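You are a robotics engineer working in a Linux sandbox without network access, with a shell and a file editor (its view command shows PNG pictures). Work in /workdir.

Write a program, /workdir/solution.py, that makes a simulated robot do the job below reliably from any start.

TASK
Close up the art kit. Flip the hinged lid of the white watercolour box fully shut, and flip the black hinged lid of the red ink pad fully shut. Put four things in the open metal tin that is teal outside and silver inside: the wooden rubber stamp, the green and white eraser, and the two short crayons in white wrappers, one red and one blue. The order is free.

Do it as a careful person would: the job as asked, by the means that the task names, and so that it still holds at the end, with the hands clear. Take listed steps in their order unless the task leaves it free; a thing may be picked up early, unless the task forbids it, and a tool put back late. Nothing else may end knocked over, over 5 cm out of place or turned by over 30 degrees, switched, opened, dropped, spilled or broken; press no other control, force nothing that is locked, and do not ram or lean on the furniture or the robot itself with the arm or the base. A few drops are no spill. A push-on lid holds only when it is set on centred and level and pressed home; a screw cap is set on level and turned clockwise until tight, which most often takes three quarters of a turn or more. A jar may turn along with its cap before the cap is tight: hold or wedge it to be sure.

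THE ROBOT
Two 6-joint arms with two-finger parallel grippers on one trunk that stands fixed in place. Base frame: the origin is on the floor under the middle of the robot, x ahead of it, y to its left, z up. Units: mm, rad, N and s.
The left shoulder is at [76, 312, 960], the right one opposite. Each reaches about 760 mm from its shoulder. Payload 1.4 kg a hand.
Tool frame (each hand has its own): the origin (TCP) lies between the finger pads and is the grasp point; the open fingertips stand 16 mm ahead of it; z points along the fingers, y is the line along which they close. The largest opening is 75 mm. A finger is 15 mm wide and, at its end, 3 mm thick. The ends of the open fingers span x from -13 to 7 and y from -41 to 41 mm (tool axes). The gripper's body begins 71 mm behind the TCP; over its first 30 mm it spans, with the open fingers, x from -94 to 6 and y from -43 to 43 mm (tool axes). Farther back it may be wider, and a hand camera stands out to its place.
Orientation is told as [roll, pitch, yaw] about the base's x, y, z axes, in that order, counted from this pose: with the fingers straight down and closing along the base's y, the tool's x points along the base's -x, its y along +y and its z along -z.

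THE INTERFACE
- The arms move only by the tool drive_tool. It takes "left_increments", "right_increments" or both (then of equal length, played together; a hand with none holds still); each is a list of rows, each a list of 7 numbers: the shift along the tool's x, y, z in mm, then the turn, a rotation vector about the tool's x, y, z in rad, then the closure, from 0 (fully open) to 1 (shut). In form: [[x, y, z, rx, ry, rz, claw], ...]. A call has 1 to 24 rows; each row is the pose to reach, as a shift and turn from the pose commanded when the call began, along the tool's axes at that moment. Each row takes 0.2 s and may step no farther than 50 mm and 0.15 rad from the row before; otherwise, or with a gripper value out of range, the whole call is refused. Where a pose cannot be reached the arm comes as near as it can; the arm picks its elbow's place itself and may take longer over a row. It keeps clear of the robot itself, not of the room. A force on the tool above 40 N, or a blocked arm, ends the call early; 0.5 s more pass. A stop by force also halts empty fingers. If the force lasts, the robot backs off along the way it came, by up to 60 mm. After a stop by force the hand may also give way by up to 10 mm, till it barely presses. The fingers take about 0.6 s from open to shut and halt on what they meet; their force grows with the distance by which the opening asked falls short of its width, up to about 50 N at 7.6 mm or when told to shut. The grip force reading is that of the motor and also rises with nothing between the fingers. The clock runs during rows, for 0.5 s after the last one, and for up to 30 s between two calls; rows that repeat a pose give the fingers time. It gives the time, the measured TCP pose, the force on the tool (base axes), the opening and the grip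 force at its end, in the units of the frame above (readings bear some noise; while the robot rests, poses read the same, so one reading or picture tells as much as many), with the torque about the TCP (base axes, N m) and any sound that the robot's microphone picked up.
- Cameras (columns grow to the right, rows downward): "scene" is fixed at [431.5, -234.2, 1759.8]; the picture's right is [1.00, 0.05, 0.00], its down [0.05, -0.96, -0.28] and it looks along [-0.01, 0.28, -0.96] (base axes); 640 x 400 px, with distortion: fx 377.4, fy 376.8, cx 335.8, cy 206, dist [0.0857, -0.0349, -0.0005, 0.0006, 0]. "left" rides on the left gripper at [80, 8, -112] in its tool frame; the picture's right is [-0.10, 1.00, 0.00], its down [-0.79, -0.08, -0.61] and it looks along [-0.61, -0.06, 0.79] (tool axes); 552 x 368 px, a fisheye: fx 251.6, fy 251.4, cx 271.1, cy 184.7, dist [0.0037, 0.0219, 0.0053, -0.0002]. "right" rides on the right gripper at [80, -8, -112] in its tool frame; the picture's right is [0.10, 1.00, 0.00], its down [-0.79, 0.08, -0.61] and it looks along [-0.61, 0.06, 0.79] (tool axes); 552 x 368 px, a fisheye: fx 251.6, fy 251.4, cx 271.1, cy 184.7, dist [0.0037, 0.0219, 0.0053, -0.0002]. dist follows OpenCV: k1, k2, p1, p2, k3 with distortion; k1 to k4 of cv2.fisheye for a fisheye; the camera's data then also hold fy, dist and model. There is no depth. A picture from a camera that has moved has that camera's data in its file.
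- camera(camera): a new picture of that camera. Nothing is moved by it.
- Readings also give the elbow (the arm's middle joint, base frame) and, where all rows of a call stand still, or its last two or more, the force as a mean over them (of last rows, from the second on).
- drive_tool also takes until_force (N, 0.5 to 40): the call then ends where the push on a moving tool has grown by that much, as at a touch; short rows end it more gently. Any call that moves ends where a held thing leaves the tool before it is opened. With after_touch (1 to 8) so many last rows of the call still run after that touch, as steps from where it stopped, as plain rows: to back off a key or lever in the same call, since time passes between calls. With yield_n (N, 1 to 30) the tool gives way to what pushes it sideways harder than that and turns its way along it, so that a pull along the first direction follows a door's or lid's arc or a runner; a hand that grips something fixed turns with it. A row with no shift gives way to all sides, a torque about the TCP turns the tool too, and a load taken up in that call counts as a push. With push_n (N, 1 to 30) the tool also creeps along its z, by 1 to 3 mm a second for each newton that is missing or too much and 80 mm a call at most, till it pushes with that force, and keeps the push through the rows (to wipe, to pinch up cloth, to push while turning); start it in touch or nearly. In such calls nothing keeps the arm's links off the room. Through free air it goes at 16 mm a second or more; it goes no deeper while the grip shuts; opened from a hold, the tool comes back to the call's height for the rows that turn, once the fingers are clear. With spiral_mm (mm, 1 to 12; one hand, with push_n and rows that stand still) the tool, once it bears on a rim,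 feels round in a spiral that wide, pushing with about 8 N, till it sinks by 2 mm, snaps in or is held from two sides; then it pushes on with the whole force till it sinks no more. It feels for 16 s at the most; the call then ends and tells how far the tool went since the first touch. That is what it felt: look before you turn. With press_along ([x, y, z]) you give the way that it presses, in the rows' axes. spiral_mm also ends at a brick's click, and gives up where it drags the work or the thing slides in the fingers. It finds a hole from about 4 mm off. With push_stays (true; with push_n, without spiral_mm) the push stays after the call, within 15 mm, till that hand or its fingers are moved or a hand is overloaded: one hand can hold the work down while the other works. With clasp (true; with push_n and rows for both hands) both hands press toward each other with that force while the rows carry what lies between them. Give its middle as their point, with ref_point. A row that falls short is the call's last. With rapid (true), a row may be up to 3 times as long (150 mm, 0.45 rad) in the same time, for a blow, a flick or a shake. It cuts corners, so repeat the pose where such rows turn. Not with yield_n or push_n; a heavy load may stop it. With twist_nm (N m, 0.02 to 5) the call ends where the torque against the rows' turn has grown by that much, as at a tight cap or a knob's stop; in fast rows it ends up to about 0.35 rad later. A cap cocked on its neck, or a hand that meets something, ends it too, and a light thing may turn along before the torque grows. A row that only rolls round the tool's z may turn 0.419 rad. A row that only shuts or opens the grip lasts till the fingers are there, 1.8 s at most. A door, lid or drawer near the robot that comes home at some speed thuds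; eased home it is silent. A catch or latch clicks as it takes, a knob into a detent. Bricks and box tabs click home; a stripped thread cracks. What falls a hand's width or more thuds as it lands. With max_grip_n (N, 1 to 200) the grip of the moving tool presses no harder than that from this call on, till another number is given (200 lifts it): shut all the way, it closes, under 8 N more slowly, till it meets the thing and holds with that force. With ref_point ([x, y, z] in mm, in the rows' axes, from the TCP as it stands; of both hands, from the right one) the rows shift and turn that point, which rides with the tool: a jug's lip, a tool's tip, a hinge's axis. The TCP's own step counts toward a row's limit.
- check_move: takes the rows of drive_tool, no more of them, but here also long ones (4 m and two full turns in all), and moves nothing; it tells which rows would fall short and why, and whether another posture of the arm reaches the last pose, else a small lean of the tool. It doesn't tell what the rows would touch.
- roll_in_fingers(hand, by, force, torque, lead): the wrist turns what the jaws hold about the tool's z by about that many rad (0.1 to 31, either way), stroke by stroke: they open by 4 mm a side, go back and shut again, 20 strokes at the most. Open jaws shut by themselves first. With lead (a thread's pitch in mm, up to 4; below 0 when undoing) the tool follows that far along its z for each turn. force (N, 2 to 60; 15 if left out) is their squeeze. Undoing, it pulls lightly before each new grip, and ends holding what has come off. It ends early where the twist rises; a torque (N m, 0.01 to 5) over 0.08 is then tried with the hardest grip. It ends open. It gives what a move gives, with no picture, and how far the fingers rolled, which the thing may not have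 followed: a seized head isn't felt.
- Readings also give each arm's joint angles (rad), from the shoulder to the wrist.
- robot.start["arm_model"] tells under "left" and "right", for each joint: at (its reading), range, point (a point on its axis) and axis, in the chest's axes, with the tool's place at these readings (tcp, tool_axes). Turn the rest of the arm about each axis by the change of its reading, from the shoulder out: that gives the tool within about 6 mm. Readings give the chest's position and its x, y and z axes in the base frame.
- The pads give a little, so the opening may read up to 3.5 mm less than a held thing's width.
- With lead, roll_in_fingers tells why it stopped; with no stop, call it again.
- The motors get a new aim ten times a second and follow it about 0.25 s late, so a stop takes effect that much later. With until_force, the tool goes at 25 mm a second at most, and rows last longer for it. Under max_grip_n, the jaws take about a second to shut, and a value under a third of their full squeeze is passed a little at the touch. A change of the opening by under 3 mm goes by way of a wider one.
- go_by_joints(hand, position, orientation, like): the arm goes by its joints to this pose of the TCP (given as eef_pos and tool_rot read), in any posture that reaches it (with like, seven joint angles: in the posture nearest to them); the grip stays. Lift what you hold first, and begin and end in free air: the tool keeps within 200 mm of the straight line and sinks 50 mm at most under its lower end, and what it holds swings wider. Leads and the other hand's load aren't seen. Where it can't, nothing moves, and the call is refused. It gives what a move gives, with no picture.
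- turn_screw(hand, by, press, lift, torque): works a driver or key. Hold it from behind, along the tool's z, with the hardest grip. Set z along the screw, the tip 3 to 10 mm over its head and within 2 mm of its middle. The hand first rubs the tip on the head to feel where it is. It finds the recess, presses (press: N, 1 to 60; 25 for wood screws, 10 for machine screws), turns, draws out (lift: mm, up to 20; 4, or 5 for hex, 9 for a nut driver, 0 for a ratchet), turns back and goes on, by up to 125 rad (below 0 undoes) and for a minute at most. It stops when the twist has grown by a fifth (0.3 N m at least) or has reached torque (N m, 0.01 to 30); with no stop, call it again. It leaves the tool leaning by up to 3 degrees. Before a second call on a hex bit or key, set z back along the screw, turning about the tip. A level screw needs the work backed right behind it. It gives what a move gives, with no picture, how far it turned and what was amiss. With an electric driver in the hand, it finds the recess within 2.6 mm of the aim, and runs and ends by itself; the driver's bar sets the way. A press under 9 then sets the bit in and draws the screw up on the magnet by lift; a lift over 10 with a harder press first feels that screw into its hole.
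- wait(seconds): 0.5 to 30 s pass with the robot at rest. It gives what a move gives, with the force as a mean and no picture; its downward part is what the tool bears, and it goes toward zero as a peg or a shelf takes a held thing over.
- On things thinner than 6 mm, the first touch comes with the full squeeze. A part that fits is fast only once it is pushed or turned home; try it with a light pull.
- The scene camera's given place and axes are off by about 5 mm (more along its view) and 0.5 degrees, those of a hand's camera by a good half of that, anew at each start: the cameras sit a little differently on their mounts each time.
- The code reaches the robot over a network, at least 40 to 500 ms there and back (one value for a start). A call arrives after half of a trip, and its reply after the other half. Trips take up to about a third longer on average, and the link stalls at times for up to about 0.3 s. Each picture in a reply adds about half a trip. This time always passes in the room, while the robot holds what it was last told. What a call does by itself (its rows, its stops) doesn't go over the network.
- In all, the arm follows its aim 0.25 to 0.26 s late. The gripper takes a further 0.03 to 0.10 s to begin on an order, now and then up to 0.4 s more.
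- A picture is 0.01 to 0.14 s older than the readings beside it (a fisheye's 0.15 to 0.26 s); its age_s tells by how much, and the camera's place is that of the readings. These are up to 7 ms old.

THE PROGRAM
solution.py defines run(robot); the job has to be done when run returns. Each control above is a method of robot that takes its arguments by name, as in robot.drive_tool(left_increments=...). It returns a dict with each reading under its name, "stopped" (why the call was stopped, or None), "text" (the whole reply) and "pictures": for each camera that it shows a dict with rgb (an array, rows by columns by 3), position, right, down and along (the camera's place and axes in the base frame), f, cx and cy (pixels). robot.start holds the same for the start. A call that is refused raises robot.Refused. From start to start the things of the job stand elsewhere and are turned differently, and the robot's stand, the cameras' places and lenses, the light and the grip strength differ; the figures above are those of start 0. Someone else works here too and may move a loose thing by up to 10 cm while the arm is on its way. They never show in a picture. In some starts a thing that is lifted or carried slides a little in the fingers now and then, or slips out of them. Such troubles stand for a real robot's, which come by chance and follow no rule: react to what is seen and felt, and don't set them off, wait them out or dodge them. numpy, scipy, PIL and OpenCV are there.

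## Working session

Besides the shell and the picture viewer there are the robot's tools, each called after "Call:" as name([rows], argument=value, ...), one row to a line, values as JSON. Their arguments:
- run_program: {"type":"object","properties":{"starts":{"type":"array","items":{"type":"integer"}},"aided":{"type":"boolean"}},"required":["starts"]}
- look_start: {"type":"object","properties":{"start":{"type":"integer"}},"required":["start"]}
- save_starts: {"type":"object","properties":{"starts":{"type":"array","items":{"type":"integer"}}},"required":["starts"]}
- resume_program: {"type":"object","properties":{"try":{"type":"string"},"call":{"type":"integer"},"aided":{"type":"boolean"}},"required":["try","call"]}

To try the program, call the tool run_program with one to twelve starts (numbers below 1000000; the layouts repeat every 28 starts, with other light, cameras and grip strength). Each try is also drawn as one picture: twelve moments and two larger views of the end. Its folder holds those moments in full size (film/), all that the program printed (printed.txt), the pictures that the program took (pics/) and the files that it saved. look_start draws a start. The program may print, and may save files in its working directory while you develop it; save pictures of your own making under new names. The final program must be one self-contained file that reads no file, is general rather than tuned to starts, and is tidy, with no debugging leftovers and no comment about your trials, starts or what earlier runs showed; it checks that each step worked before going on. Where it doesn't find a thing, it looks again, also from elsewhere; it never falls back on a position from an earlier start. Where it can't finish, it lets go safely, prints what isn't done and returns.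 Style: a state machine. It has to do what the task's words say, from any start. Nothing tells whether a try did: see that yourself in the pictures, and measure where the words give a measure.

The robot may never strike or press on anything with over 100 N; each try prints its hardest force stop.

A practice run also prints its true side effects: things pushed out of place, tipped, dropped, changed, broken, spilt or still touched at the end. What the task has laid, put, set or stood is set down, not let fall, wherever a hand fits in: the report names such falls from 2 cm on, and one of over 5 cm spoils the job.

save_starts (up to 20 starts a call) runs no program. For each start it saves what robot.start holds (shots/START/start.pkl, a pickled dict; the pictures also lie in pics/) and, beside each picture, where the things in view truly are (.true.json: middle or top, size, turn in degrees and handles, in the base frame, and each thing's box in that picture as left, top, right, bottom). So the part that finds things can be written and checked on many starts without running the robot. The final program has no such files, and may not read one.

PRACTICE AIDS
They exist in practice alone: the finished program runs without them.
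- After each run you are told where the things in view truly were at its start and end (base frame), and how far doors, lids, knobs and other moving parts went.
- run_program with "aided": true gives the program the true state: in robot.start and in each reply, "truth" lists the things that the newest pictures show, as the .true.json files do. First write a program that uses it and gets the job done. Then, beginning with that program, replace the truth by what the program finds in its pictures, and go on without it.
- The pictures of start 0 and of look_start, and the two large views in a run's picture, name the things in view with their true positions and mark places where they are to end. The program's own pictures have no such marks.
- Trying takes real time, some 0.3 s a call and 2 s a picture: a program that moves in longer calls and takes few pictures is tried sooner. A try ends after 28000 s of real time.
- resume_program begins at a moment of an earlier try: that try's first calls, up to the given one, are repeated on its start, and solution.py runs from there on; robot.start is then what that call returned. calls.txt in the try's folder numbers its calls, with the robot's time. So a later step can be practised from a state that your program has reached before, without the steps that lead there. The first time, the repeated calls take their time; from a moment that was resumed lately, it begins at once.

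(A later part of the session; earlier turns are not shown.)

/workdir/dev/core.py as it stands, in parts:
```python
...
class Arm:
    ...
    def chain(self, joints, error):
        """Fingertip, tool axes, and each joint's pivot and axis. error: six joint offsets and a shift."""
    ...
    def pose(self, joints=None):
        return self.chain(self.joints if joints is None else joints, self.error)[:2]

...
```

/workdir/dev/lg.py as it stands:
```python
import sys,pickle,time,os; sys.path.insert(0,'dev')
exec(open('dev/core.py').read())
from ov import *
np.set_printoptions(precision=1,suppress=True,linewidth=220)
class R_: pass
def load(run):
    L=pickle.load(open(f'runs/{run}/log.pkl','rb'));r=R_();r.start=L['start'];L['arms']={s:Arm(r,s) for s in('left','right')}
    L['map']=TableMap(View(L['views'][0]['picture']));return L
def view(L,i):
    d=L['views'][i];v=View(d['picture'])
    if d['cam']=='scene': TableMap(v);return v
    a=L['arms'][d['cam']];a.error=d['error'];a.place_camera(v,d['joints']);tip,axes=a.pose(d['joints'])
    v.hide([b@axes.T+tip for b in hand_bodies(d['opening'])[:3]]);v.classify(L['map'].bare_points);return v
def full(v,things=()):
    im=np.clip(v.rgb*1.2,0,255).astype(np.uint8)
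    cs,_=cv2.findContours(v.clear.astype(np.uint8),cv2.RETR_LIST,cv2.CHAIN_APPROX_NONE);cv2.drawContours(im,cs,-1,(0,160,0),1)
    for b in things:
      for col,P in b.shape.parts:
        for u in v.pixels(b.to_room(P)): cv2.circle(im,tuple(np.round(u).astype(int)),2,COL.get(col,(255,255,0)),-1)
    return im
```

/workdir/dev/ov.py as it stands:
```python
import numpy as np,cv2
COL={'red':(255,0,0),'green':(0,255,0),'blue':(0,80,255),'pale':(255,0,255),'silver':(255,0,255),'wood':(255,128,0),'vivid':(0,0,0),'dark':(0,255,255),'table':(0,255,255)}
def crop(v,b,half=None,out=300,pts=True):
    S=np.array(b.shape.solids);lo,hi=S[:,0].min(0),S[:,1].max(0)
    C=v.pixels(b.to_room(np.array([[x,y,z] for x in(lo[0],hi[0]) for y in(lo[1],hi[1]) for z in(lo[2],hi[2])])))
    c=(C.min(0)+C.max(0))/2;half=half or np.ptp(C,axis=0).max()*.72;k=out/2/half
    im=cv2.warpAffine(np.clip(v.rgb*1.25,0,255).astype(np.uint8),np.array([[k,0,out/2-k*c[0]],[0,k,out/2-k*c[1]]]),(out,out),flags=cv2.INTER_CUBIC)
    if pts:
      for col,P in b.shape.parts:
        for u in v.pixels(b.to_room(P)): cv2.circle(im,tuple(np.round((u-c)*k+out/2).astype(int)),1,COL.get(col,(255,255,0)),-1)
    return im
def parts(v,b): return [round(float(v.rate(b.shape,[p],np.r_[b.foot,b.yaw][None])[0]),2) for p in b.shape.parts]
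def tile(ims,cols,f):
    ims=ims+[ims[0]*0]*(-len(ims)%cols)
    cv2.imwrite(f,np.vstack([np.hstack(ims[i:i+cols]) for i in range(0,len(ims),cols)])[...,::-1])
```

```bash
cd /workdir; cat > dev/v3.py <<'E'
from lg import *
L=load('008_start0');rows=[]
for d in L['views']:
    if d['cam']=='scene' or d['n']<4: continue
    a=L['arms'][d['cam']];tip,ax=a.chain(d['joints'],np.zeros(9))[:2]
    dp=np.array(d['picture']['position'])-(tip+ax@a.camera_offset);a.error=d['e0'];p0=a.pose(d['joints'])[0];a.error=d['error'];p1=a.pose(d['joints'])[0]
    rows.append((d['joints'][2],d['joints'][3],np.linalg.norm(dp),np.linalg.norm(p1-p0),d['n']))
rows=np.array(sorted(rows));np.set_printoptions(precision=2);print(rows[:32]);print(np.percentile(rows[32:,2:4],[50,90,100],axis=0))
E
python3 dev/v3.py
```

```text
[[  0.39   1.33   4.1   14.27 237.  ]
 [  0.39   1.34   3.57  18.11 200.  ]
 [  0.39   1.27   2.67   6.98 239.  ]
 [  0.4    1.27   3.85   5.66 544.  ]
 [  0.48   1.29   3.56  16.27 542.  ]
 [  0.51   1.35   2.67   0.74 209.  ]
 [  0.52   1.39   2.76  16.69 207.  ]
 [  0.58   1.47   1.56   5.6  220.  ]
 [  0.59   1.47   1.64   2.04 224.  ]
 [  0.7    1.22   1.52   3.82 579.  ]
 [  0.92   1.33   1.48   1.68 222.  ]
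 [  0.98   1.11   2.11   1.29 589.  ]
 [  0.99   0.68   1.11  10.23 595.  ]
 [  1.02   0.67   1.51   0.29 601.  ]
 [  1.17   1.01   0.41   3.76 464.  ]
 [  1.18   1.01   1.32   1.77 310.  ]
 [  1.2    0.85   1.16   3.17 515.  ]
 [  1.28   0.81   1.     0.65 186.  ]
 [  1.29   0.82   1.12  13.29 160.  ]
 [  1.3    0.97   0.64   4.11 466.  ]
 [  1.3    0.97   0.81  14.76 462.  ]
 [  1.31   0.98   1.82   1.78 336.  ]
 [  1.31   0.79   0.81   0.07 173.  ]
 [  1.31   0.96   1.22   3.67 147.  ]
 [  1.32   0.96   1.85   2.73 276.  ]
 [  1.32   0.76   1.52  10.35 247.  ]
 [  1.37   0.94   1.79   2.41 280.  ]
 [  1.38   0.83   0.99  19.4  553.  ]
 [  1.38   0.94   1.45   2.27 312.  ]
 [  1.38   0.95   1.59   2.43 338.  ]
 [  1.38   0.93   0.51   1.94 149.  ]
 [  1.39   0.75   1.76   0.5  249.  ]]
[[ 0.76  1.93]
 [ 1.86  6.06]
 [ 2.15 11.42]]
```

```bash
cd /workdir && cat build.sh && wc -l src/*.py && cat src/a_shapes.py
```

```text
#!/bin/sh
cd /workdir
cat src/a_shapes.py src/b_view.py src/c_arm.py src/d_plan.py src/e_job.py > solution.py
cp solution.py dev/core.py
[ "$1" = final ] || cat src/z_debug.py >> solution.py
python3 -c "import ast;ast.parse(open('solution.py').read())" && wc -l solution.py
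  204 src/a_shapes.py
  186 src/b_view.py
  260 src/c_arm.py
  113 src/d_plan.py
  282 src/e_job.py
  112 src/z_debug.py
 1157 total
"""Closes up the art kit: shuts the paint box and the ink pad and puts four things in the tin.

Things are found by matching coloured 3D shapes to the pictures. The scene camera gives a map of
the table; each hand picture is matched to the table's pattern on that map, which tells where the
hand truly is. Lengths are in mm and angles in rad, in the base frame as the map shows it.
"""
from dataclasses import dataclass
from itertools import product

import cv2
import numpy as np
from scipy.spatial.transform import Rotation

TABLE_Z = 750.0
WORK_AREA = ((280.0, 740.0), (-620.0, 660.0))
UP = np.array([0.0, 0.0, 1.0])

TIN, PAINT_BOX, INK_PAD = "tin", "paint box", "ink pad"
STAMP, ERASER, BLUE_CRAYON, RED_CRAYON = "stamp", "eraser", "blue crayon", "red crayon"
JOBS = (STAMP, PAINT_BOX, BLUE_CRAYON, INK_PAD, ERASER, RED_CRAYON)


# ---------------------------------------------------------------------------------- geometry

def grid(*axes):
    """All combinations of the given coordinates, one in each row."""
    return np.stack(np.meshgrid(*axes, indexing="ij"), -1).reshape(-1, len(axes)).astype(float)


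def outline(half_x, half_y, z, step):
    """Points along the sides of a level rectangle."""
    xs, ys = (np.linspace(-h, h, int(2 * h / step) + 3)[1:-1] for h in (half_x, half_y))
    return np.vstack([grid(xs, [-half_y, half_y], z), grid([-half_x, half_x], ys, z)])


def circle(radius, z, count=16):
    angles = np.linspace(0, 2 * np.pi, count, endpoint=False)
    return np.c_[radius * np.cos(angles), radius * np.sin(angles), np.full(count, z)]


def turned(points, yaw):
    """The points turned about the vertical; yaw broadcasts against them."""
    x, y, z = np.moveaxis(np.asarray(points, float), -1, 0)
    c, s = np.cos(yaw), np.sin(yaw)
    return np.stack(np.broadcast_arrays(c * x - s * y, s * x + c * y, z), -1)


def ramp(value, zero_at, one_at):
    return np.clip((value - zero_at) / (one_at - zero_at), 0, 1)


# ------------------------------------------------------------------------------------ shapes

@dataclass(frozen=True)
class Grip:
    """How a shape is taken: across its y axis, at `middle` over its foot, with the fingertips
    `depth` beyond that. The grasp may shift along x, and come from `turns` directions."""
    width: float
    middle: float
    depth: float
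    shifts: tuple = (0.0,)
    turns: int = 2


@dataclass(frozen=True)
class Lid:
    """A lid hinged along x at y = hinge; it is pushed at `radius` from the hinge."""
    hinge: float
    radius: float
    view_from: float


@dataclass(frozen=True, eq=False)
class Shape:
    """A thing in one way of resting, in its own frame, whose origin is the middle of its foot.

    parts: (colour, points) that a picture must show; the first point of the first part seeds the
    search. solids: boxes (low corner, high corner) that it fills. step: the search's spacing.
    """
    parts: list
    solids: list
    step: float = 4.0
    grip: Grip = None
    lid: Lid = None


def block(half_x, half_y, top, bottom=0.0):
    return (-half_x, -half_y, bottom), (half_x, half_y, top)


def crayon(colour):
    return Shape(
        [(colour, grid([35, 33, 38, 41], [0, -1, 1], 4)),
         ("pale", grid(np.linspace(-36, 26, 9), [-2, 2], 4)),
         (colour, grid([-44, -42], [-1.5, 1.5], 4)),
         ("not " + colour, np.vstack([grid([-52, 52], [-3, 0, 3], 4),
                                      grid([-43, 34, 42], [-9, 9], 4)])),
         ("table", grid(np.linspace(-36, 30, 8), [-8.5, 8.5], 4))],
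        [block(46, 4, 8)], step=2, grip=Grip(8, 4, 4, shifts=(0, -12, 12, -22, 22)))


def eraser():
    return Shape(
        [("green", grid([-10, -26, -18, -3, 4], [-7.5, 7.5], 12)),
         ("pale", grid([12, 20, 28], [-8, 0, 8], 12)),
         ("not green", np.vstack([outline(35, 15, 12, 8), grid([12, 20], [-7, 7], 12)])),
         ("table", outline(35, 15, [0, 12], 8))],
        [block(31, 11, 12)], step=3, grip=Grip(22, 6, 6, shifts=(0, -10, 10)))


def standing_stamp():
    return Shape(
        [("wood", np.vstack([circle(0, 57, 1), circle(9.5, 57)])),
         ("wood", outline(23, 9, 16, 6)),
         ("not wood", circle(17, 57)),
         ("not wood", outline(30, 16.5, [4, 16], 7)),
         ("table", outline(33, 19, 8, 9))],
        [block(26, 12.5, 17), block(7, 7, 46, 17), block(12, 12, 68, 45)],
        step=3, grip=Grip(25, 57, 27, turns=12))


def open_lid(half_x, hinge, length, tilt):
    """A lid that stands `tilt` past upright, as a stack of slices."""
    heights = np.linspace(0, length, 5)
    return [((-half_x, hinge + low * tilt, 8 + low), (half_x, hinge + 11 + high * tilt, 8 + high))
            for low, high in zip(heights, heights[1:])]


def open_paint_box():
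    pans = np.linspace(-62.5, 62.5, 6)

    def pan(columns, rows):
        return (grid(pans[columns], rows, 12)[:, None] + grid([0, -7, 7], [0, -8, 8], 0)).reshape(-1, 3)

    return Shape(
        [("red", pan([2], -14.5)),
         ("blue", pan([5], -14.5)),
         ("green", pan([1, 2], 14.5)),
         ("vivid", pan([0, 1, 3, 4], [-14.5, 14.5])),
         ("pale", np.vstack([grid(np.linspace(-75, 75, 11), -30, 12),
                             grid([-78, 78], [-20, -10, 0, 10, 20], 12)])),
         ("table", outline(88, 39, 12, 14))],
        [block(82, 33, 12), *open_lid(82, 33, 67, 0.09)],
        step=5, lid=Lid(hinge=34, radius=54, view_from=0))


def open_ink_pad():
    along = np.linspace(-47, 47, 7)
    lid = np.vstack([grid(along, 36 + 0.18 * h, 8 + h) for h in (15, 32, 50, 68)])
    return Shape(
        [("red", grid([0, -24, 24, -48, 48], [-18, -28, -9, 0, 9, 18, 28], 12)),
         ("not red", outline(56, 37, 12, 10)),
         ("not red", lid),
         ("table", outline(64, 44, 12, 14))],
        [block(55, 36, 12), *open_lid(55, 36, 72, 0.18)],
        step=4, lid=Lid(hinge=36, radius=58, view_from=110))


def tin():
    walls = [((-116, -99, 0), (116, -96, 56)), ((-116, 96, 0), (116, 99, 56)),
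             ((-116, -99, 0), (-113, 99, 56)), ((113, -99, 0), (116, 99, 56))]
    inside, outside = outline(110, 93, 56, 22), outline(122, 105, 56, 22)
    sides = [lambda p: p[:, 0] > 109.9, lambda p: p[:, 0] < -109.9,
             lambda p: p[:, 1] > 92.9, lambda p: p[:, 1] < -92.9]
    return Shape(
        [("silver", grid([0, -70, 70], [0, -55, 55], 56)),
         *[("not silver", outside[side(outside * [110 / 122, 93 / 105, 1])]) for side in sides],
         ("silver", inside)],
        walls, step=6)


SHUT_SHAPES = {PAINT_BOX: Shape([], [block(82, 34, 20)]), INK_PAD: Shape([], [block(55, 37, 20)])}
SHAPES = {
    TIN: [tin()],
    PAINT_BOX: [open_paint_box()],
    INK_PAD: [open_ink_pad()],
    STAMP: [standing_stamp()],
    ERASER: [eraser()],
    BLUE_CRAYON: [crayon("blue")],
    RED_CRAYON: [crayon("red")],
}


@dataclass
class Placed:
    """A shape at its place in the room."""
    shape: Shape
    foot: np.ndarray
    yaw: float
    score: float = 1.0

    def to_room(self, points):
        return turned(points, self.yaw) + self.foot

    def to_own(self, points):
        return turned(points - self.foot, -self.yaw)

    def distance(self, points):
        """How near the points (last axis but one) come to the thing."""
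        own = self.to_own(points)[..., None, :]
        low, high = np.moveaxis(np.array(self.shape.solids, float), 1, 0)
        return np.linalg.norm(np.maximum(np.maximum(low - own, own - high), 0), axis=-1).min((-1, -2))
```

```bash
cd /workdir && cat src/b_view.py
```

```text
# ------------------------------------------------------------------------------------ seeing

FOUND = 0.72
UNKNOWN = 0.35
TABLE_TINT = np.array([1.03, 0.975, 0.995])


class View:
    """A picture that can be read at points of the room."""

    def __init__(self, picture):
        self.picture = picture
        self.rgb = picture["rgb"].astype(np.float32)
        self.position = np.array(picture["position"], float)
        self.axes = np.array([picture["right"], picture["down"], picture["along"]], float).T
        self.clear = np.ones(self.rgb.shape[:2], np.float32)
        self.colours = {}

    def pixels(self, points):
        picture, k = self.picture, self.picture["dist"]
        x, y, z = np.moveaxis((points - self.position) @ self.axes, -1, 0)
        if picture["model"] == "fisheye":
            radius = np.hypot(x, y) + 1e-9
            angle = np.minimum(np.arctan2(radius, z), 1.6)
            scale = angle * np.polyval([*k[::-1], 1], angle ** 2) / radius
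            u, v = x * scale, y * scale
        else:
            x, y = x / z, y / z
            r2 = x * x + y * y
            scale = np.polyval([k[4], k[1], k[0], 1], np.minimum(r2, 1.5))
            u = x * scale + 2 * k[2] * x * y + k[3] * (r2 + 2 * x * x)
            v = y * scale + 2 * k[3] * x * y + k[2] * (r2 + 2 * y * y)
        return np.stack([picture["f"] * u + picture["cx"], picture["fy"] * v + picture["cy"]], -1)

    def hide(self, bodies):
        """Marks as unseen what the given point clouds cover, and the lens's dark corners."""
        rows, columns = np.indices(self.clear.shape)
        off_centre = np.hypot(columns - self.picture["cx"], rows - self.picture["cy"])
        self.clear[off_centre > 1.1 * self.picture["f"]] = 0
        for body in bodies:
            cv2.fillConvexPoly(self.clear, cv2.convexHull(self.pixels(body).astype(np.int32)), 0)
        self.clear = cv2.erode(self.clear, np.ones((13, 13)))

    def read(self, image, points, outside=0.0):
        """The image's values where the points appear."""
        at = self.pixels(points).reshape(-1, 2).astype(np.float32)
        block_of_rows = np.resize(at, (len(at) // 256 + 1, 256, 2))
        values = cv2.remap(image, block_of_rows, None, cv2.INTER_LINEAR, borderValue=outside)
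        return values.reshape(-1, *image.shape[2:])[:len(at)].reshape(points.shape[:-1] + image.shape[2:])

    def classify(self, table_points):
        """Sorts the pixels into colours, taking the bare table as the measure of light and cast."""
        seen = table_points[self.read(self.clear, table_points) > 0.99]
        samples = self.read(self.rgb, seen) if len(seen) > 50 else self.rgb[self.clear > 0]
        grey = samples.mean(1)
        level = np.percentile(grey, 35)
        table = samples[np.abs(grey - level) <= 0.35 * level].mean(0) + 1e-3
        gain = TABLE_TINT / table
        rgb = np.minimum(self.rgb * gain, 255 * gain.min()).astype(np.float32)
        r, g, b = np.moveaxis(rgb, -1, 0)
        high, low = rgb.max(2), rgb.min(2)
        scale = high + 0.5
        chroma = (high - low) / scale
        warmth = (g - b) / np.maximum(r - b, 0.1)
        glare = ramp(r / (255 * gain.min()), 0.9, 1.0)
        self.grey = rgb.mean(2)
        self.colours = {
            "dark": ramp(high, 2.4, 1.5) * ramp(chroma, 0.35, 0.2),
            "silver": ramp(low, 1.4, 2.0) * ramp(chroma, 0.3, 0.18),
            "pale": ramp(low, 1.5, 2.6) * ramp(chroma, 0.35, 0.2),
            "vivid": ramp(chroma, 0.2, 0.4),
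            "red": ramp((r - g - np.abs(g - b)) / scale, 0.08, 0.25),
            "green": ramp((g - np.maximum(r, b)) / scale, 0.08, 0.22),
            "blue": ramp((b - np.maximum(r, g)) / scale, 0.06, 0.18),
            "wood": (ramp((r - b) / scale + 0.1 * glare, 0.16, 0.28) * ramp(chroma, 0.75, 0.62)
                     * ramp(r, 1.2, 1.9) * ramp(warmth, 0.2, 0.35) * ramp(warmth - glare, 0.9, 0.75)),
            "black": ramp(high, 1.0, 0.6),
        }
        self.plain = self.colours["dark"] * self.clear * (self.grey > 0.4)
        for name, share in list(self.colours.items()):
            for key, value in ((name, share), ("not " + name, 1 - share)):
                self.colours[key] = np.where(self.clear > 0, value, UNKNOWN).astype(np.float32)
        self.colours["table"] = self.colours["dark"]

    def rate(self, shape, parts, poses):
        """For each pose (x, y, z, yaw), how well the parts show their colours where the shape leaves them in sight."""
        feet, yaws = poses[:, None, :3], poses[:, 3:]
        eye = turned(self.position - feet, -yaws)
        scores = np.ones(len(poses))
        for colour, points in parts:
            places = turned(points, yaws) + feet
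            values = self.read(self.colours[colour], places, UNKNOWN)
            weights = 0.15 + 0.85 * self.read(self.clear, places)
            backdrop = colour == "table" or colour.startswith("not ")
            for low, high in shape.solids:
                near, far = (low - points) / (eye - points + 1e-6), (high - points) / (eye - points + 1e-6)
                enter, leave = np.minimum(near, far).max(-1), np.maximum(near, far).min(-1)
                weights[(enter < leave) & ((enter > 0) | backdrop)] = 0.02
            scores *= (values * weights).sum(1) / weights.sum(1)
        return scores ** (1 / len(parts))

    def candidates(self, parts, spots, yaws):
        """The likeliest poses, judged by a few points of each part."""
        found = []
        for yaw in yaws:
            feet, scores = spots, np.ones(len(spots))
            for colour, points in [(parts[0][0], parts[0][1][:1]), *parts]:
                few = turned(points[np.linspace(0, len(points) - 1, min(len(points), 9)).astype(int)], yaw)
                shares = self.read(self.colours[colour], feet[:, None] + few, UNKNOWN).mean(1)
                keep = shares > (0.5 if len(points) == 1 else 0.2)
                feet, scores = feet[keep], (scores * shares)[keep]
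            best = np.argsort(-scores)[:20]
            found.append(np.c_[feet[best], np.full(len(best), yaw)])
        return np.vstack(found)

    def match(self, shape, spots, on_table=True):
        """The best fit of the shape with its foot on one of the spots, or None."""
        parts = [part for part in shape.parts if on_table or part[0] != "table"]
        size = np.abs(np.array(shape.solids)[..., :2]).max()
        poses = self.candidates(parts, spots, np.arange(0, 2 * np.pi, 1.6 * shape.step / size))
        scores = self.rate(shape, parts, poses)
        best = None
        for _ in range(3):
            if not len(poses) or scores.max() < (best.score - 0.15 if best else 0.4):
                break
            pose = poses[scores.argmax()]
            others = ((np.linalg.norm(poses[:, :2] - pose[:2], axis=1) > size / 2)
                      | (np.cos(poses[:, 3] - pose[3]) < 0.8))
            poses, scores = poses[others], scores[others]
            for step in shape.step * np.array([0.8, 0.4, 0.3]):
                offsets = np.arange(-2, 3) * step
                near = pose + grid(offsets, offsets, 0, offsets / size)
                fits = self.rate(shape, parts, near)
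                pose = np.average(near, axis=0, weights=np.exp((fits - fits.max()) * 100))
            if best is None or fits.max() > best.score:
                best = Placed(shape, pose[:3], pose[3], fits.max())
        return best


class TableMap:
    """The mottled pattern of the bare table as the scene camera shows it, seen from straight above."""
    CELL, PATCH = 2.0, 13
    POINTS = np.stack(np.meshgrid(np.arange(260, 900, CELL), np.arange(-720, 760, CELL), TABLE_Z,
                                  indexing="ij"), -1)[:, :, 0]

    def __init__(self, view):
        view.classify(grid(np.arange(420, 700, 6), np.arange(-500, 500, 6), TABLE_Z))
        self.shade, self.bare = self.flatten(view)
        self.bare_points = self.POINTS[::3, ::3][self.bare[::3, ::3] > 0]

    def flatten(self, view):
        shade = np.log(view.read(cv2.GaussianBlur(view.grey, (0, 0), 0.8), self.POINTS) + 0.1)
        bare = view.read(cv2.erode(view.plain, np.ones((3, 3))), self.POINTS) > 0.8
        return shade, cv2.erode(bare.astype(np.float32), np.ones((5, 5)))

    @staticmethod
    def pattern(shade, bare):
        fine, broad = (cv2.GaussianBlur(shade * bare, (0, 0), s) / (cv2.GaussianBlur(bare, (0, 0), s) + 1e-4)
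                       for s in (1.2, 7))
        return np.tanh(10 * (fine - broad) * bare)

    def matches(self, view, reach):
        """Where the view puts patches of the table, and how far from there the map has them."""
        view.classify(self.bare_points)
        shade, bare = self.flatten(view)
        known = self.bare
        if reach < 8:
            known = bare = bare * self.bare
        seen, mapped = self.pattern(shade, bare), self.pattern(self.shade, known)
        half, wide = self.PATCH, self.PATCH + reach
        cover = cv2.blur(bare * self.bare, (2 * half + 1, 2 * half + 1))
        rays = self.POINTS - view.position
        usable = (cover > 0.5) & (np.linalg.norm(rays[..., :2], axis=-1) < -1.9 * rays[..., 2])
        places, shifts = [], []
        for i, j in np.argwhere(usable[wide:-wide:7, wide:-wide:7]) * 7 + wide:
            fit = cv2.matchTemplate(mapped[i - wide:i + wide + 1, j - wide:j + wide + 1],
                                    seen[i - half:i + half + 1, j - half:j + half + 1], cv2.TM_CCOEFF_NORMED)
            a, b = np.unravel_index(fit.argmax(), fit.shape)
            if fit[a, b] > 0.45 and 0 < a < 2 * reach and 0 < b < 2 * reach:
                peak = [(low - high) / (2 * (low - 2 * top + high) - 1e-9)
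                        for low, top, high in (fit[a - 1:a + 2, b], fit[a, b - 1:b + 2])]
                places.append(self.POINTS[i, j])
                shifts.append((np.array([a, b]) - reach + peak) * self.CELL)
        return np.array(places), np.array(shifts)
```

```bash
cd /workdir && cat src/c_arm.py
```

```text
# -------------------------------------------------------------------------------------- arms

TIP_AHEAD = 16.0
FULL_OPENING = 75.0
GRIP_FORCE = 22.0
TOOL_DOWN = np.diag([-1.0, 1.0, -1.0])
JOINT_FRICTION = np.array([3.5, 12.0, 7.0, 5.0, 6.0, 5.0]) / 1000
JOINT_SAG = np.array([0.0, 1.5, -5.0, 2.0, 0.0, 0.0]) / 1000


class Setback(Exception):
    """A step did not go as planned."""


def attitude(yaw, pitch=0.0, roll=0.0):
    """Tool axes. Pitch below 0 points the fingers away from the camera; roll tilts the closing line."""
    return Rotation.from_euler("yxz", [pitch, roll, yaw]).as_matrix() @ TOOL_DOWN


def turn_between(axes, goal):
    return Rotation.from_matrix(goal @ axes.T).as_rotvec()


def hand_bodies(opening):
    """Points on the two fingers, the gripper's body and its camera, in tool axes from between the fingertips."""
    fingers = ([], [])
    for back in np.arange(0, 79, 6):
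        far_side = np.interp(back, [0, 55, 78], [-6, -54, -94])
        thickness = np.interp(back, [0, 25, 40, 60, 78], [3, 6, 12, 19, 25])
        across = np.linspace(far_side, 7, 2 + back // 20)
        for finger, side in zip(fingers, (-1, 1)):
            finger.append(grid(across, side * (opening / 2 + np.array([0, thickness])), -back))
    half_width = max(50.0, opening / 2 + 25)
    body = grid(np.linspace(-94, 9, 6), np.linspace(-half_width, half_width, 5), [-73, -100, -130])
    camera = grid([30, 55, 75, 98], [-20, 20], [-120, -145])
    return np.vstack(fingers[0]), np.vstack(fingers[1]), body, camera


class Arm:
    """One arm. Its poses are (fingertip, tool axes) on the map, corrected for what its joints misread."""

    def __init__(self, robot, side):
        self.robot, self.side = robot, side
        start = robot.start
        model = start["arm_model"][side]
        chest, origin = np.array(start["chest axes"]).T, np.array(start["chest position"])
        self.moving = [i for i, (low, high) in enumerate(model["range"]) if high > low]
        self.home, self.limits = np.array(model["at"])[self.moving], np.array(model["range"])[self.moving]
        self.pivots = np.array(model["point"])[self.moving] @ chest.T + origin
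        self.joint_axes = np.array(model["axis"])[self.moving] @ chest.T
        self.joint_axes /= np.linalg.norm(self.joint_axes, axis=1)[:, None]
        self.home_axes = chest @ np.array(model["tool_axes"]).T
        self.home_tip = chest @ model["tcp"] + origin + TIP_AHEAD * self.home_axes[:, 2]
        self.take(start)
        self.restart_from_reading()
        self.in_step, self.parked = True, False
        self.asked_opening = self.opening
        camera = View(start["pictures"][side])
        tcp, axes = self.commanded
        self.camera_offset = axes.T @ (camera.position - tcp) - [0, 0, TIP_AHEAD]
        self.camera_axes = axes.T @ camera.axes
        self.error = np.zeros(9)
        self.doubt = np.diag([0.03] * 6 + [10, 10, 3]) ** 2
        self.calibrated_at = self.joints

    def take(self, reply):
        self.reply = reply
        self.joints = np.array(reply[self.side + "_joint angles"])[self.moving]
        self.opening = reply[self.side + "_opening"]

    def restart_from_reading(self):
        rotation = Rotation.from_euler("xyz", self.reply[self.side + "_tool_rot"]).as_matrix()
        self.commanded = np.array(self.reply[self.side + "_eef_pos"]), rotation @ TOOL_DOWN
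        self.aim, self.lead = self.joints, np.zeros(6)

    # Kinematics

    def chain(self, joints, error):
        """Fingertip, tool axes, and each joint's pivot and axis. error: six joint offsets and a shift."""
        turns = Rotation.from_rotvec(self.joint_axes * (joints + error[:6] - self.home)[:, None]).as_matrix()
        rotation, shift, pivots, axes = np.eye(3), error[6:], [], []
        for pivot, axis, turn in zip(self.pivots, self.joint_axes, turns):
            pivots.append(rotation @ pivot + shift)
            axes.append(rotation @ axis)
            shift, rotation = shift + rotation @ (pivot - turn @ pivot), rotation @ turn
        return rotation @ self.home_tip + shift, rotation @ self.home_axes, np.array(pivots), np.array(axes)

    def pose(self, joints=None):
        return self.chain(self.joints if joints is None else joints, self.error)[:2]

    def as_read(self, joints):
        """The TCP pose that the robot reads at these joint angles."""
        tip, axes = self.chain(joints, np.zeros(9))[:2]
        return tip - TIP_AHEAD * axes[:, 2], axes

    def solve(self, tip, axes, joints=None):
        """Joint angles for the pose; out of range, the place counts for more than the attitude."""
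        joints = self.home if joints is None else joints
        low, high = self.limits[:, 0] + 0.06, self.limits[:, 1] - 0.06
        for _ in range(30):
            at, now, pivots, joint_axes = self.chain(joints, self.error)
            miss = np.r_[tip - at, 60 * turn_between(now, axes)]
            jacobian = np.r_[np.cross(joint_axes, at - pivots).T, 60 * joint_axes.T]
            step = np.linalg.solve(jacobian.T @ jacobian + 30 * np.eye(6), jacobian.T @ miss)
            jacobian[:, ((joints <= low) & (step < 0)) | ((joints >= high) & (step > 0))] = 0
            step = np.linalg.solve(jacobian.T @ jacobian + 30 * np.eye(6), jacobian.T @ miss)
            joints = np.clip(joints + step / max(1, np.abs(step).max() / 0.5), low, high)
            if np.abs(step).max() < 5e-4:
                break
        return joints

    def reaches(self, tip, axes, tilt=0.01):
        at, now = self.pose(self.solve(tip, axes))
        return np.linalg.norm(at - tip) < 2 and np.linalg.norm(turn_between(now, axes)) < tilt

    def bearing(self, point):
        """The yaw at which the arm faces the point."""
        away = np.asarray(point) - self.pivots[0]
        return np.arctan2(away[..., 1], away[..., 0])

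    # Moving

    def move(self, *poses, opening=None, pace=32.0):
        """Takes the fingertip in straight lines through the poses, `pace` mm in each row."""
        if opening is not None:
            self.asked_opening = opening
        self.parked = False
        commands = [self.aim + self.lead + JOINT_SAG]
        for goal_tip, goal_axes in poses:
            first, first_tip = self.aim, self.pose(self.aim)[0]
            last = self.solve(goal_tip, goal_axes, first)
            last_tip = self.pose(last)[0]
            count = int(max(np.linalg.norm(last_tip - first_tip) / pace, np.abs(last - first).max() / 0.1)) + 1
            for share in np.arange(1, count + 1) / count:
                between = first + share * (last - first)
                joints = self.solve(first_tip + share * (last_tip - first_tip), self.pose(between)[1], between)
                # Each joint trails its command by its friction, so the command leads by as much.
                self.lead = np.clip(self.lead + 2 * (joints - self.aim), -JOINT_FRICTION, JOINT_FRICTION)
                self.aim = joints
                commands.append(joints + self.lead + JOINT_SAG)
        rows, previous = [], self.commanded
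        for before, after in zip(commands, commands[1:]):
            tcp, axes = self.as_read(after)
            count = int(max(np.linalg.norm(tcp - previous[0]) / 38, np.linalg.norm(turn_between(previous[1], axes)) / 0.125)) + 1
            rows += [self.as_read(before + (after - before) * (i + 1) / count) for i in range(count)]
            previous = tcp, axes
        rows.append(previous)
        for i in range(0, len(rows), 20):
            self.drive(rows[i:i + 20])

    def drive(self, poses):
        tcp, axes = self.commanded
        claw = 1 - self.asked_opening / FULL_OPENING
        rows = [[*map(float, axes.T @ (to - tcp)), *map(float, axes.T @ turn_between(axes, facing)), claw]
                for to, facing in poses]
        try:
            self.take(self.robot.drive_tool(**{self.side + "_increments": rows}, max_grip_n=GRIP_FORCE))
            trouble = self.reply["stopped"] or ("out of reach" in self.reply["text"] and "out of reach")
        except self.robot.Refused as refusal:
            trouble = str(refusal)
        self.commanded = poses[-1]
        if trouble:
            self.restart_from_reading()
            self.in_step = False
            raise Setback(trouble)

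    def set_fingers(self, opening):
        self.asked_opening = opening
        self.drive([self.commanded] * 2)

    def rise(self, height, **options):
        tip, axes = self.pose(self.aim)
        if tip[2] < height:
            self.move((np.r_[tip[:2], height], axes), **options)

    def shortfall(self):
        """How far the fingertip is above where it was sent."""
        return self.pose()[0][2] - self.pose(self.aim)[0][2]

    def touch_down(self, tip, axes):
        """Lowers the hand until it rests on something, and tells how far above `tip` that is."""
        self.move((tip + 13 * UP, axes), pace=14)
        trailing = self.shortfall()
        if trailing < 8:
            for depth in (5, 11, 17):
                self.move((tip - depth * UP, axes), pace=6)
                if self.shortfall() > trailing + 3.5:
                    break
        return self.pose()[0][2] - tip[2]

    def park(self):
        """Goes beside the table, out of the scene camera's way."""
        if self.parked:
            return
        side = np.sign(self.pivots[0, 1])
        self.rise(TRAVEL_Z)
        self.move((np.array([200.0, 480 * side, 985.0]), attitude(0.87 * side, -0.17)), pace=36)
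        if not self.in_step:
            # A stop leaves the commanded pose unknown; a move by joints sets it anew.
            tcp, axes = self.commanded
            angles = Rotation.from_matrix(axes @ TOOL_DOWN).as_euler("xyz")
            self.take(self.robot.go_by_joints(hand=self.side, position=tcp.tolist(), orientation=angles.tolist(),
                                              like=self.reply[self.side + "_joint angles"]))
            self.in_step = True
        self.parked = True

    # Looking

    def look(self, table_map, picture=None, joints=None):
        """The hand camera's view, from where the table's pattern shows the camera to be."""
        if picture is None:
            picture, joints = self.robot.camera(camera=self.side)["pictures"][self.side], self.joints
        view = View(picture)
        self.place_camera(view, joints)
        tip, axes = self.pose(joints)
        view.hide([body @ axes.T + tip for body in hand_bodies(self.opening)[:3]])
        travel = np.linalg.norm(joints - self.calibrated_at)
        before = self.error
        doubt = self.doubt + np.diag([0.002 + 0.008 * travel] * 6 + [0.5 + 1.5 * travel] * 3) ** 2
        for reach, tolerance in ((24, 5.0), (5, 2.5), (3, 2.0)):
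            places, shifts = table_map.matches(view, reach)
            fit = len(places) >= 10 and self.fit_error(view, joints, places, shifts, before, doubt, tolerance)
            self.error = fit[0] if fit else before
            self.place_camera(view, joints)
            if not fit:
                break
        else:
            self.doubt, self.calibrated_at = fit[1], joints
        view.classify(table_map.bare_points)
        return view

    def place_camera(self, view, joints):
        tip, axes = self.pose(joints)
        view.position, view.axes = tip + axes @ self.camera_offset, axes @ self.camera_axes

    def fit_error(self, view, joints, places, shifts, before, doubt, tolerance):
        """The arm's error and its covariance that best explain the patches' shifts; None if too few agree."""
        pivots, joint_axes = self.chain(joints, self.error)[2:]
        motion = np.concatenate([np.cross(joint_axes, places[:, None] - pivots),
                                 np.tile(np.eye(3), (len(places), 1, 1))], axis=1)
        rays = (places - view.position)[:, None]
        effect = (motion - rays * motion[..., 2:] / rays[..., 2:])[..., :2].transpose(0, 2, 1)
        shifts = shifts + effect @ (self.error - before)
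        belief = np.linalg.inv(doubt)

        def estimate(weights):
            information = belief + np.einsum("n,nij,nik->jk", weights, effect, effect)
            change = np.linalg.solve(information, np.einsum("n,nij,ni->j", weights, effect, shifts))
            return change, np.linalg.norm(shifts - effect @ change, axis=1), information

        random = np.random.default_rng(0)
        trials = [estimate(1.0 * (random.permutation(len(places)) < 3)) for _ in range(150)]
        change, misses, information = max(trials, key=lambda trial: (trial[1] < tolerance).sum())
        for _ in range(5):
            change, misses, information = estimate(0.25 / (1 + (1.5 * misses / tolerance) ** 2) ** 2)
        if (misses < tolerance).sum() >= max(10, 0.25 * len(places)):
            return before + change, np.linalg.inv(information)
        return None
```

```bash
cd /workdir && cat src/d_plan.py
```

```text
# ---------------------------------------------------------------------------------- planning

TRAVEL_Z = TABLE_Z + 118
TIN_FLOOR, TIN_INSIDE = 4.0, np.array([113.0, 96.0])
SHUT_HEIGHT = 20.0


@dataclass
class Grasp:
    """A hand pose on a thing, in the thing's own frame, and how wide the fingers open round it."""
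    tip: np.ndarray
    axes: np.ndarray
    opening: float

    def on(self, thing):
        return thing.to_room(self.tip), turned(self.axes.T, thing.yaw).T

    def hand(self):
        return np.vstack(hand_bodies(self.opening)) @ self.axes.T + self.tip


def clearance(points, obstacles):
    """How near each set of points comes to the obstacles, up to 30 mm."""
    nearest = np.full(points.shape[:-2], 30.0)
    for thing in obstacles:
        if np.linalg.norm(points[..., :2] - thing.foot[:2], axis=-1).min() < 190:
            nearest = np.minimum(nearest, thing.distance(points))
    return nearest


def twist(arm, tip, axes):
    """How far the wrist must roll from facing outward."""
    return np.abs((np.arctan2(-axes[..., 1, 0], -axes[..., 0, 0]) - arm.bearing(tip) + np.pi) % (2 * np.pi) - np.pi)


def plan_grasp(arm, thing, tin_place, obstacles):
    """The handiest grasp that clears the obstacles and lets the arm set the thing in the tin."""
    grip, options = thing.shape.grip, []
    for turn, pitch, roll, shift, gap in product(range(grip.turns), (-10, -20, -30, 2, 15),
                                                 (0, -8, 8, -15, 15, -22, 22), grip.shifts, (28, 16)):
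        axes = attitude(2 * np.pi * turn / grip.turns, np.radians(pitch), np.radians(roll))
        grasp = Grasp([shift, 0, grip.middle] + axes @ [0.3 * grip.depth, 0, grip.depth], axes, grip.width + gap)
        wrist = twist(arm, *grasp.on(thing))
        if wrist < 2.1:
            hand = grasp.hand()
            lift = max(0.0, -hand[:, 2].min()) * UP
            grasp.tip = grasp.tip + lift
            room = clearance(thing.to_room(hand + lift), obstacles)
            change = np.linalg.norm(turn_between(arm.pose()[1], grasp.on(thing)[1]))
            cost = (abs(pitch + 10) / 20 + abs(roll) / 7 + abs(shift) / 12 + (28 - gap) / 12
                    + 0.6 * wrist + 0.6 * min(change, 1) + 0.6 * max(0, 13 - room))
            if room > 1.5:
                options.append((cost, grasp))
    unfit = []
    for _, grasp in sorted(options, key=lambda option: option[0]):
        tip, axes = grasp.on(thing)
        if any(np.allclose(grasp.axes[2], lean) for lean in unfit):
            continue
        if arm.reaches(tip, axes) and arm.reaches(tip + 50 * UP, axes, 0.05):
            if plan_setting(arm, thing.shape, grasp, tin_place, obstacles):
                return grasp
            unfit.append(grasp.axes[2])
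    return None


def plan_setting(arm, shape, grasp, tin_place, obstacles):
    """A free place on the tin's floor for the held shape, on the arm's own side."""
    low, high = np.array(shape.solids)[:, 0].min(0), np.array(shape.solids)[:, 1].max(0)
    hand = Grasp(grasp.tip, grasp.axes, shape.grip.width + 14).hand()
    load = outline(high[0], high[1], 2, 8)
    points = np.vstack([hand[hand[:, 2] < 85], load, grid([low[0], high[0]], [low[1], high[1]], 2)])
    feet = tin_place.to_room(grid(np.linspace(-75, 75, 11), np.linspace(-60, 60, 9), TIN_FLOOR))
    distance = np.linalg.norm(feet[:, :2] - arm.pivots[0, :2], axis=1)
    options = []
    for yaw in tin_place.yaw + np.radians(np.arange(0, 360, 22.5)):
        wrist = twist(arm, feet, turned(grasp.axes.T, yaw).T)
        if wrist.min() < 2.0:
            room = clearance(feet[:, None] + turned(points, yaw), obstacles)
            costs = 0.6 * np.maximum(0, 15 - room) + distance / 60 + 0.5 * wrist
            options += [(cost, Placed(shape, foot, yaw)) for cost, foot in zip(costs[room > 4], feet[room > 4])]
    too_far = {}
    for _, place in sorted(options, key=lambda option: option[0]):
        tip, axes = grasp.on(place)
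        reach = np.linalg.norm(tip[:2] - arm.pivots[0, :2])
        if reach < too_far.get(place.yaw, np.inf):
            if arm.reaches(tip, axes, 0.04) and arm.reaches(np.r_[tip[:2], TRAVEL_Z], axes, 0.3):
                return place
            too_far[place.yaw] = reach - 8
    return None


def plan_sweep(arm, box, obstacles):
    """Fingertip places that start behind the lid and follow it down, and the tool axes for them."""
    lid, options = box.shape.lid, []
    angles = np.radians([92, 78, 64, 50, 36, 22, 10, 0])
    ahead = lid.radius * np.cos(angles) - 12 * np.sin(angles)
    heights = 8 + lid.radius * np.sin(angles) + 12 * np.cos(angles)
    hand = np.vstack(hand_bodies(0))
    for shift, behind, turn, pitch in product((0, -15, 15, -30, 30), (38, 46, 54), range(0, 360, 30), (-20, -10, -30)):
        path = box.to_room(np.c_[np.full(9, shift), lid.hinge - np.r_[-behind, ahead], np.r_[heights[0], heights]])
        axes = attitude(box.yaw + np.radians(turn), np.radians(pitch))
        wrist = twist(arm, path[-1], axes)
        if wrist < 1.7:
            swept = path[:, None] + hand @ axes.T
            room = min(clearance(swept, obstacles).min(), box.distance(swept[0]))
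            cost = abs(shift) / 15 + abs(pitch + 20) / 15 + wrist + behind / 50 + 0.6 * max(0, 14 - room)
            options.append((cost, path, axes))
    for _, path, axes in sorted(options, key=lambda option: option[0]):
        if all(arm.reaches(tip, axes, 0.05) for tip in (path[0] + 30 * UP, path[-1])):
            return path, axes
    return None
```

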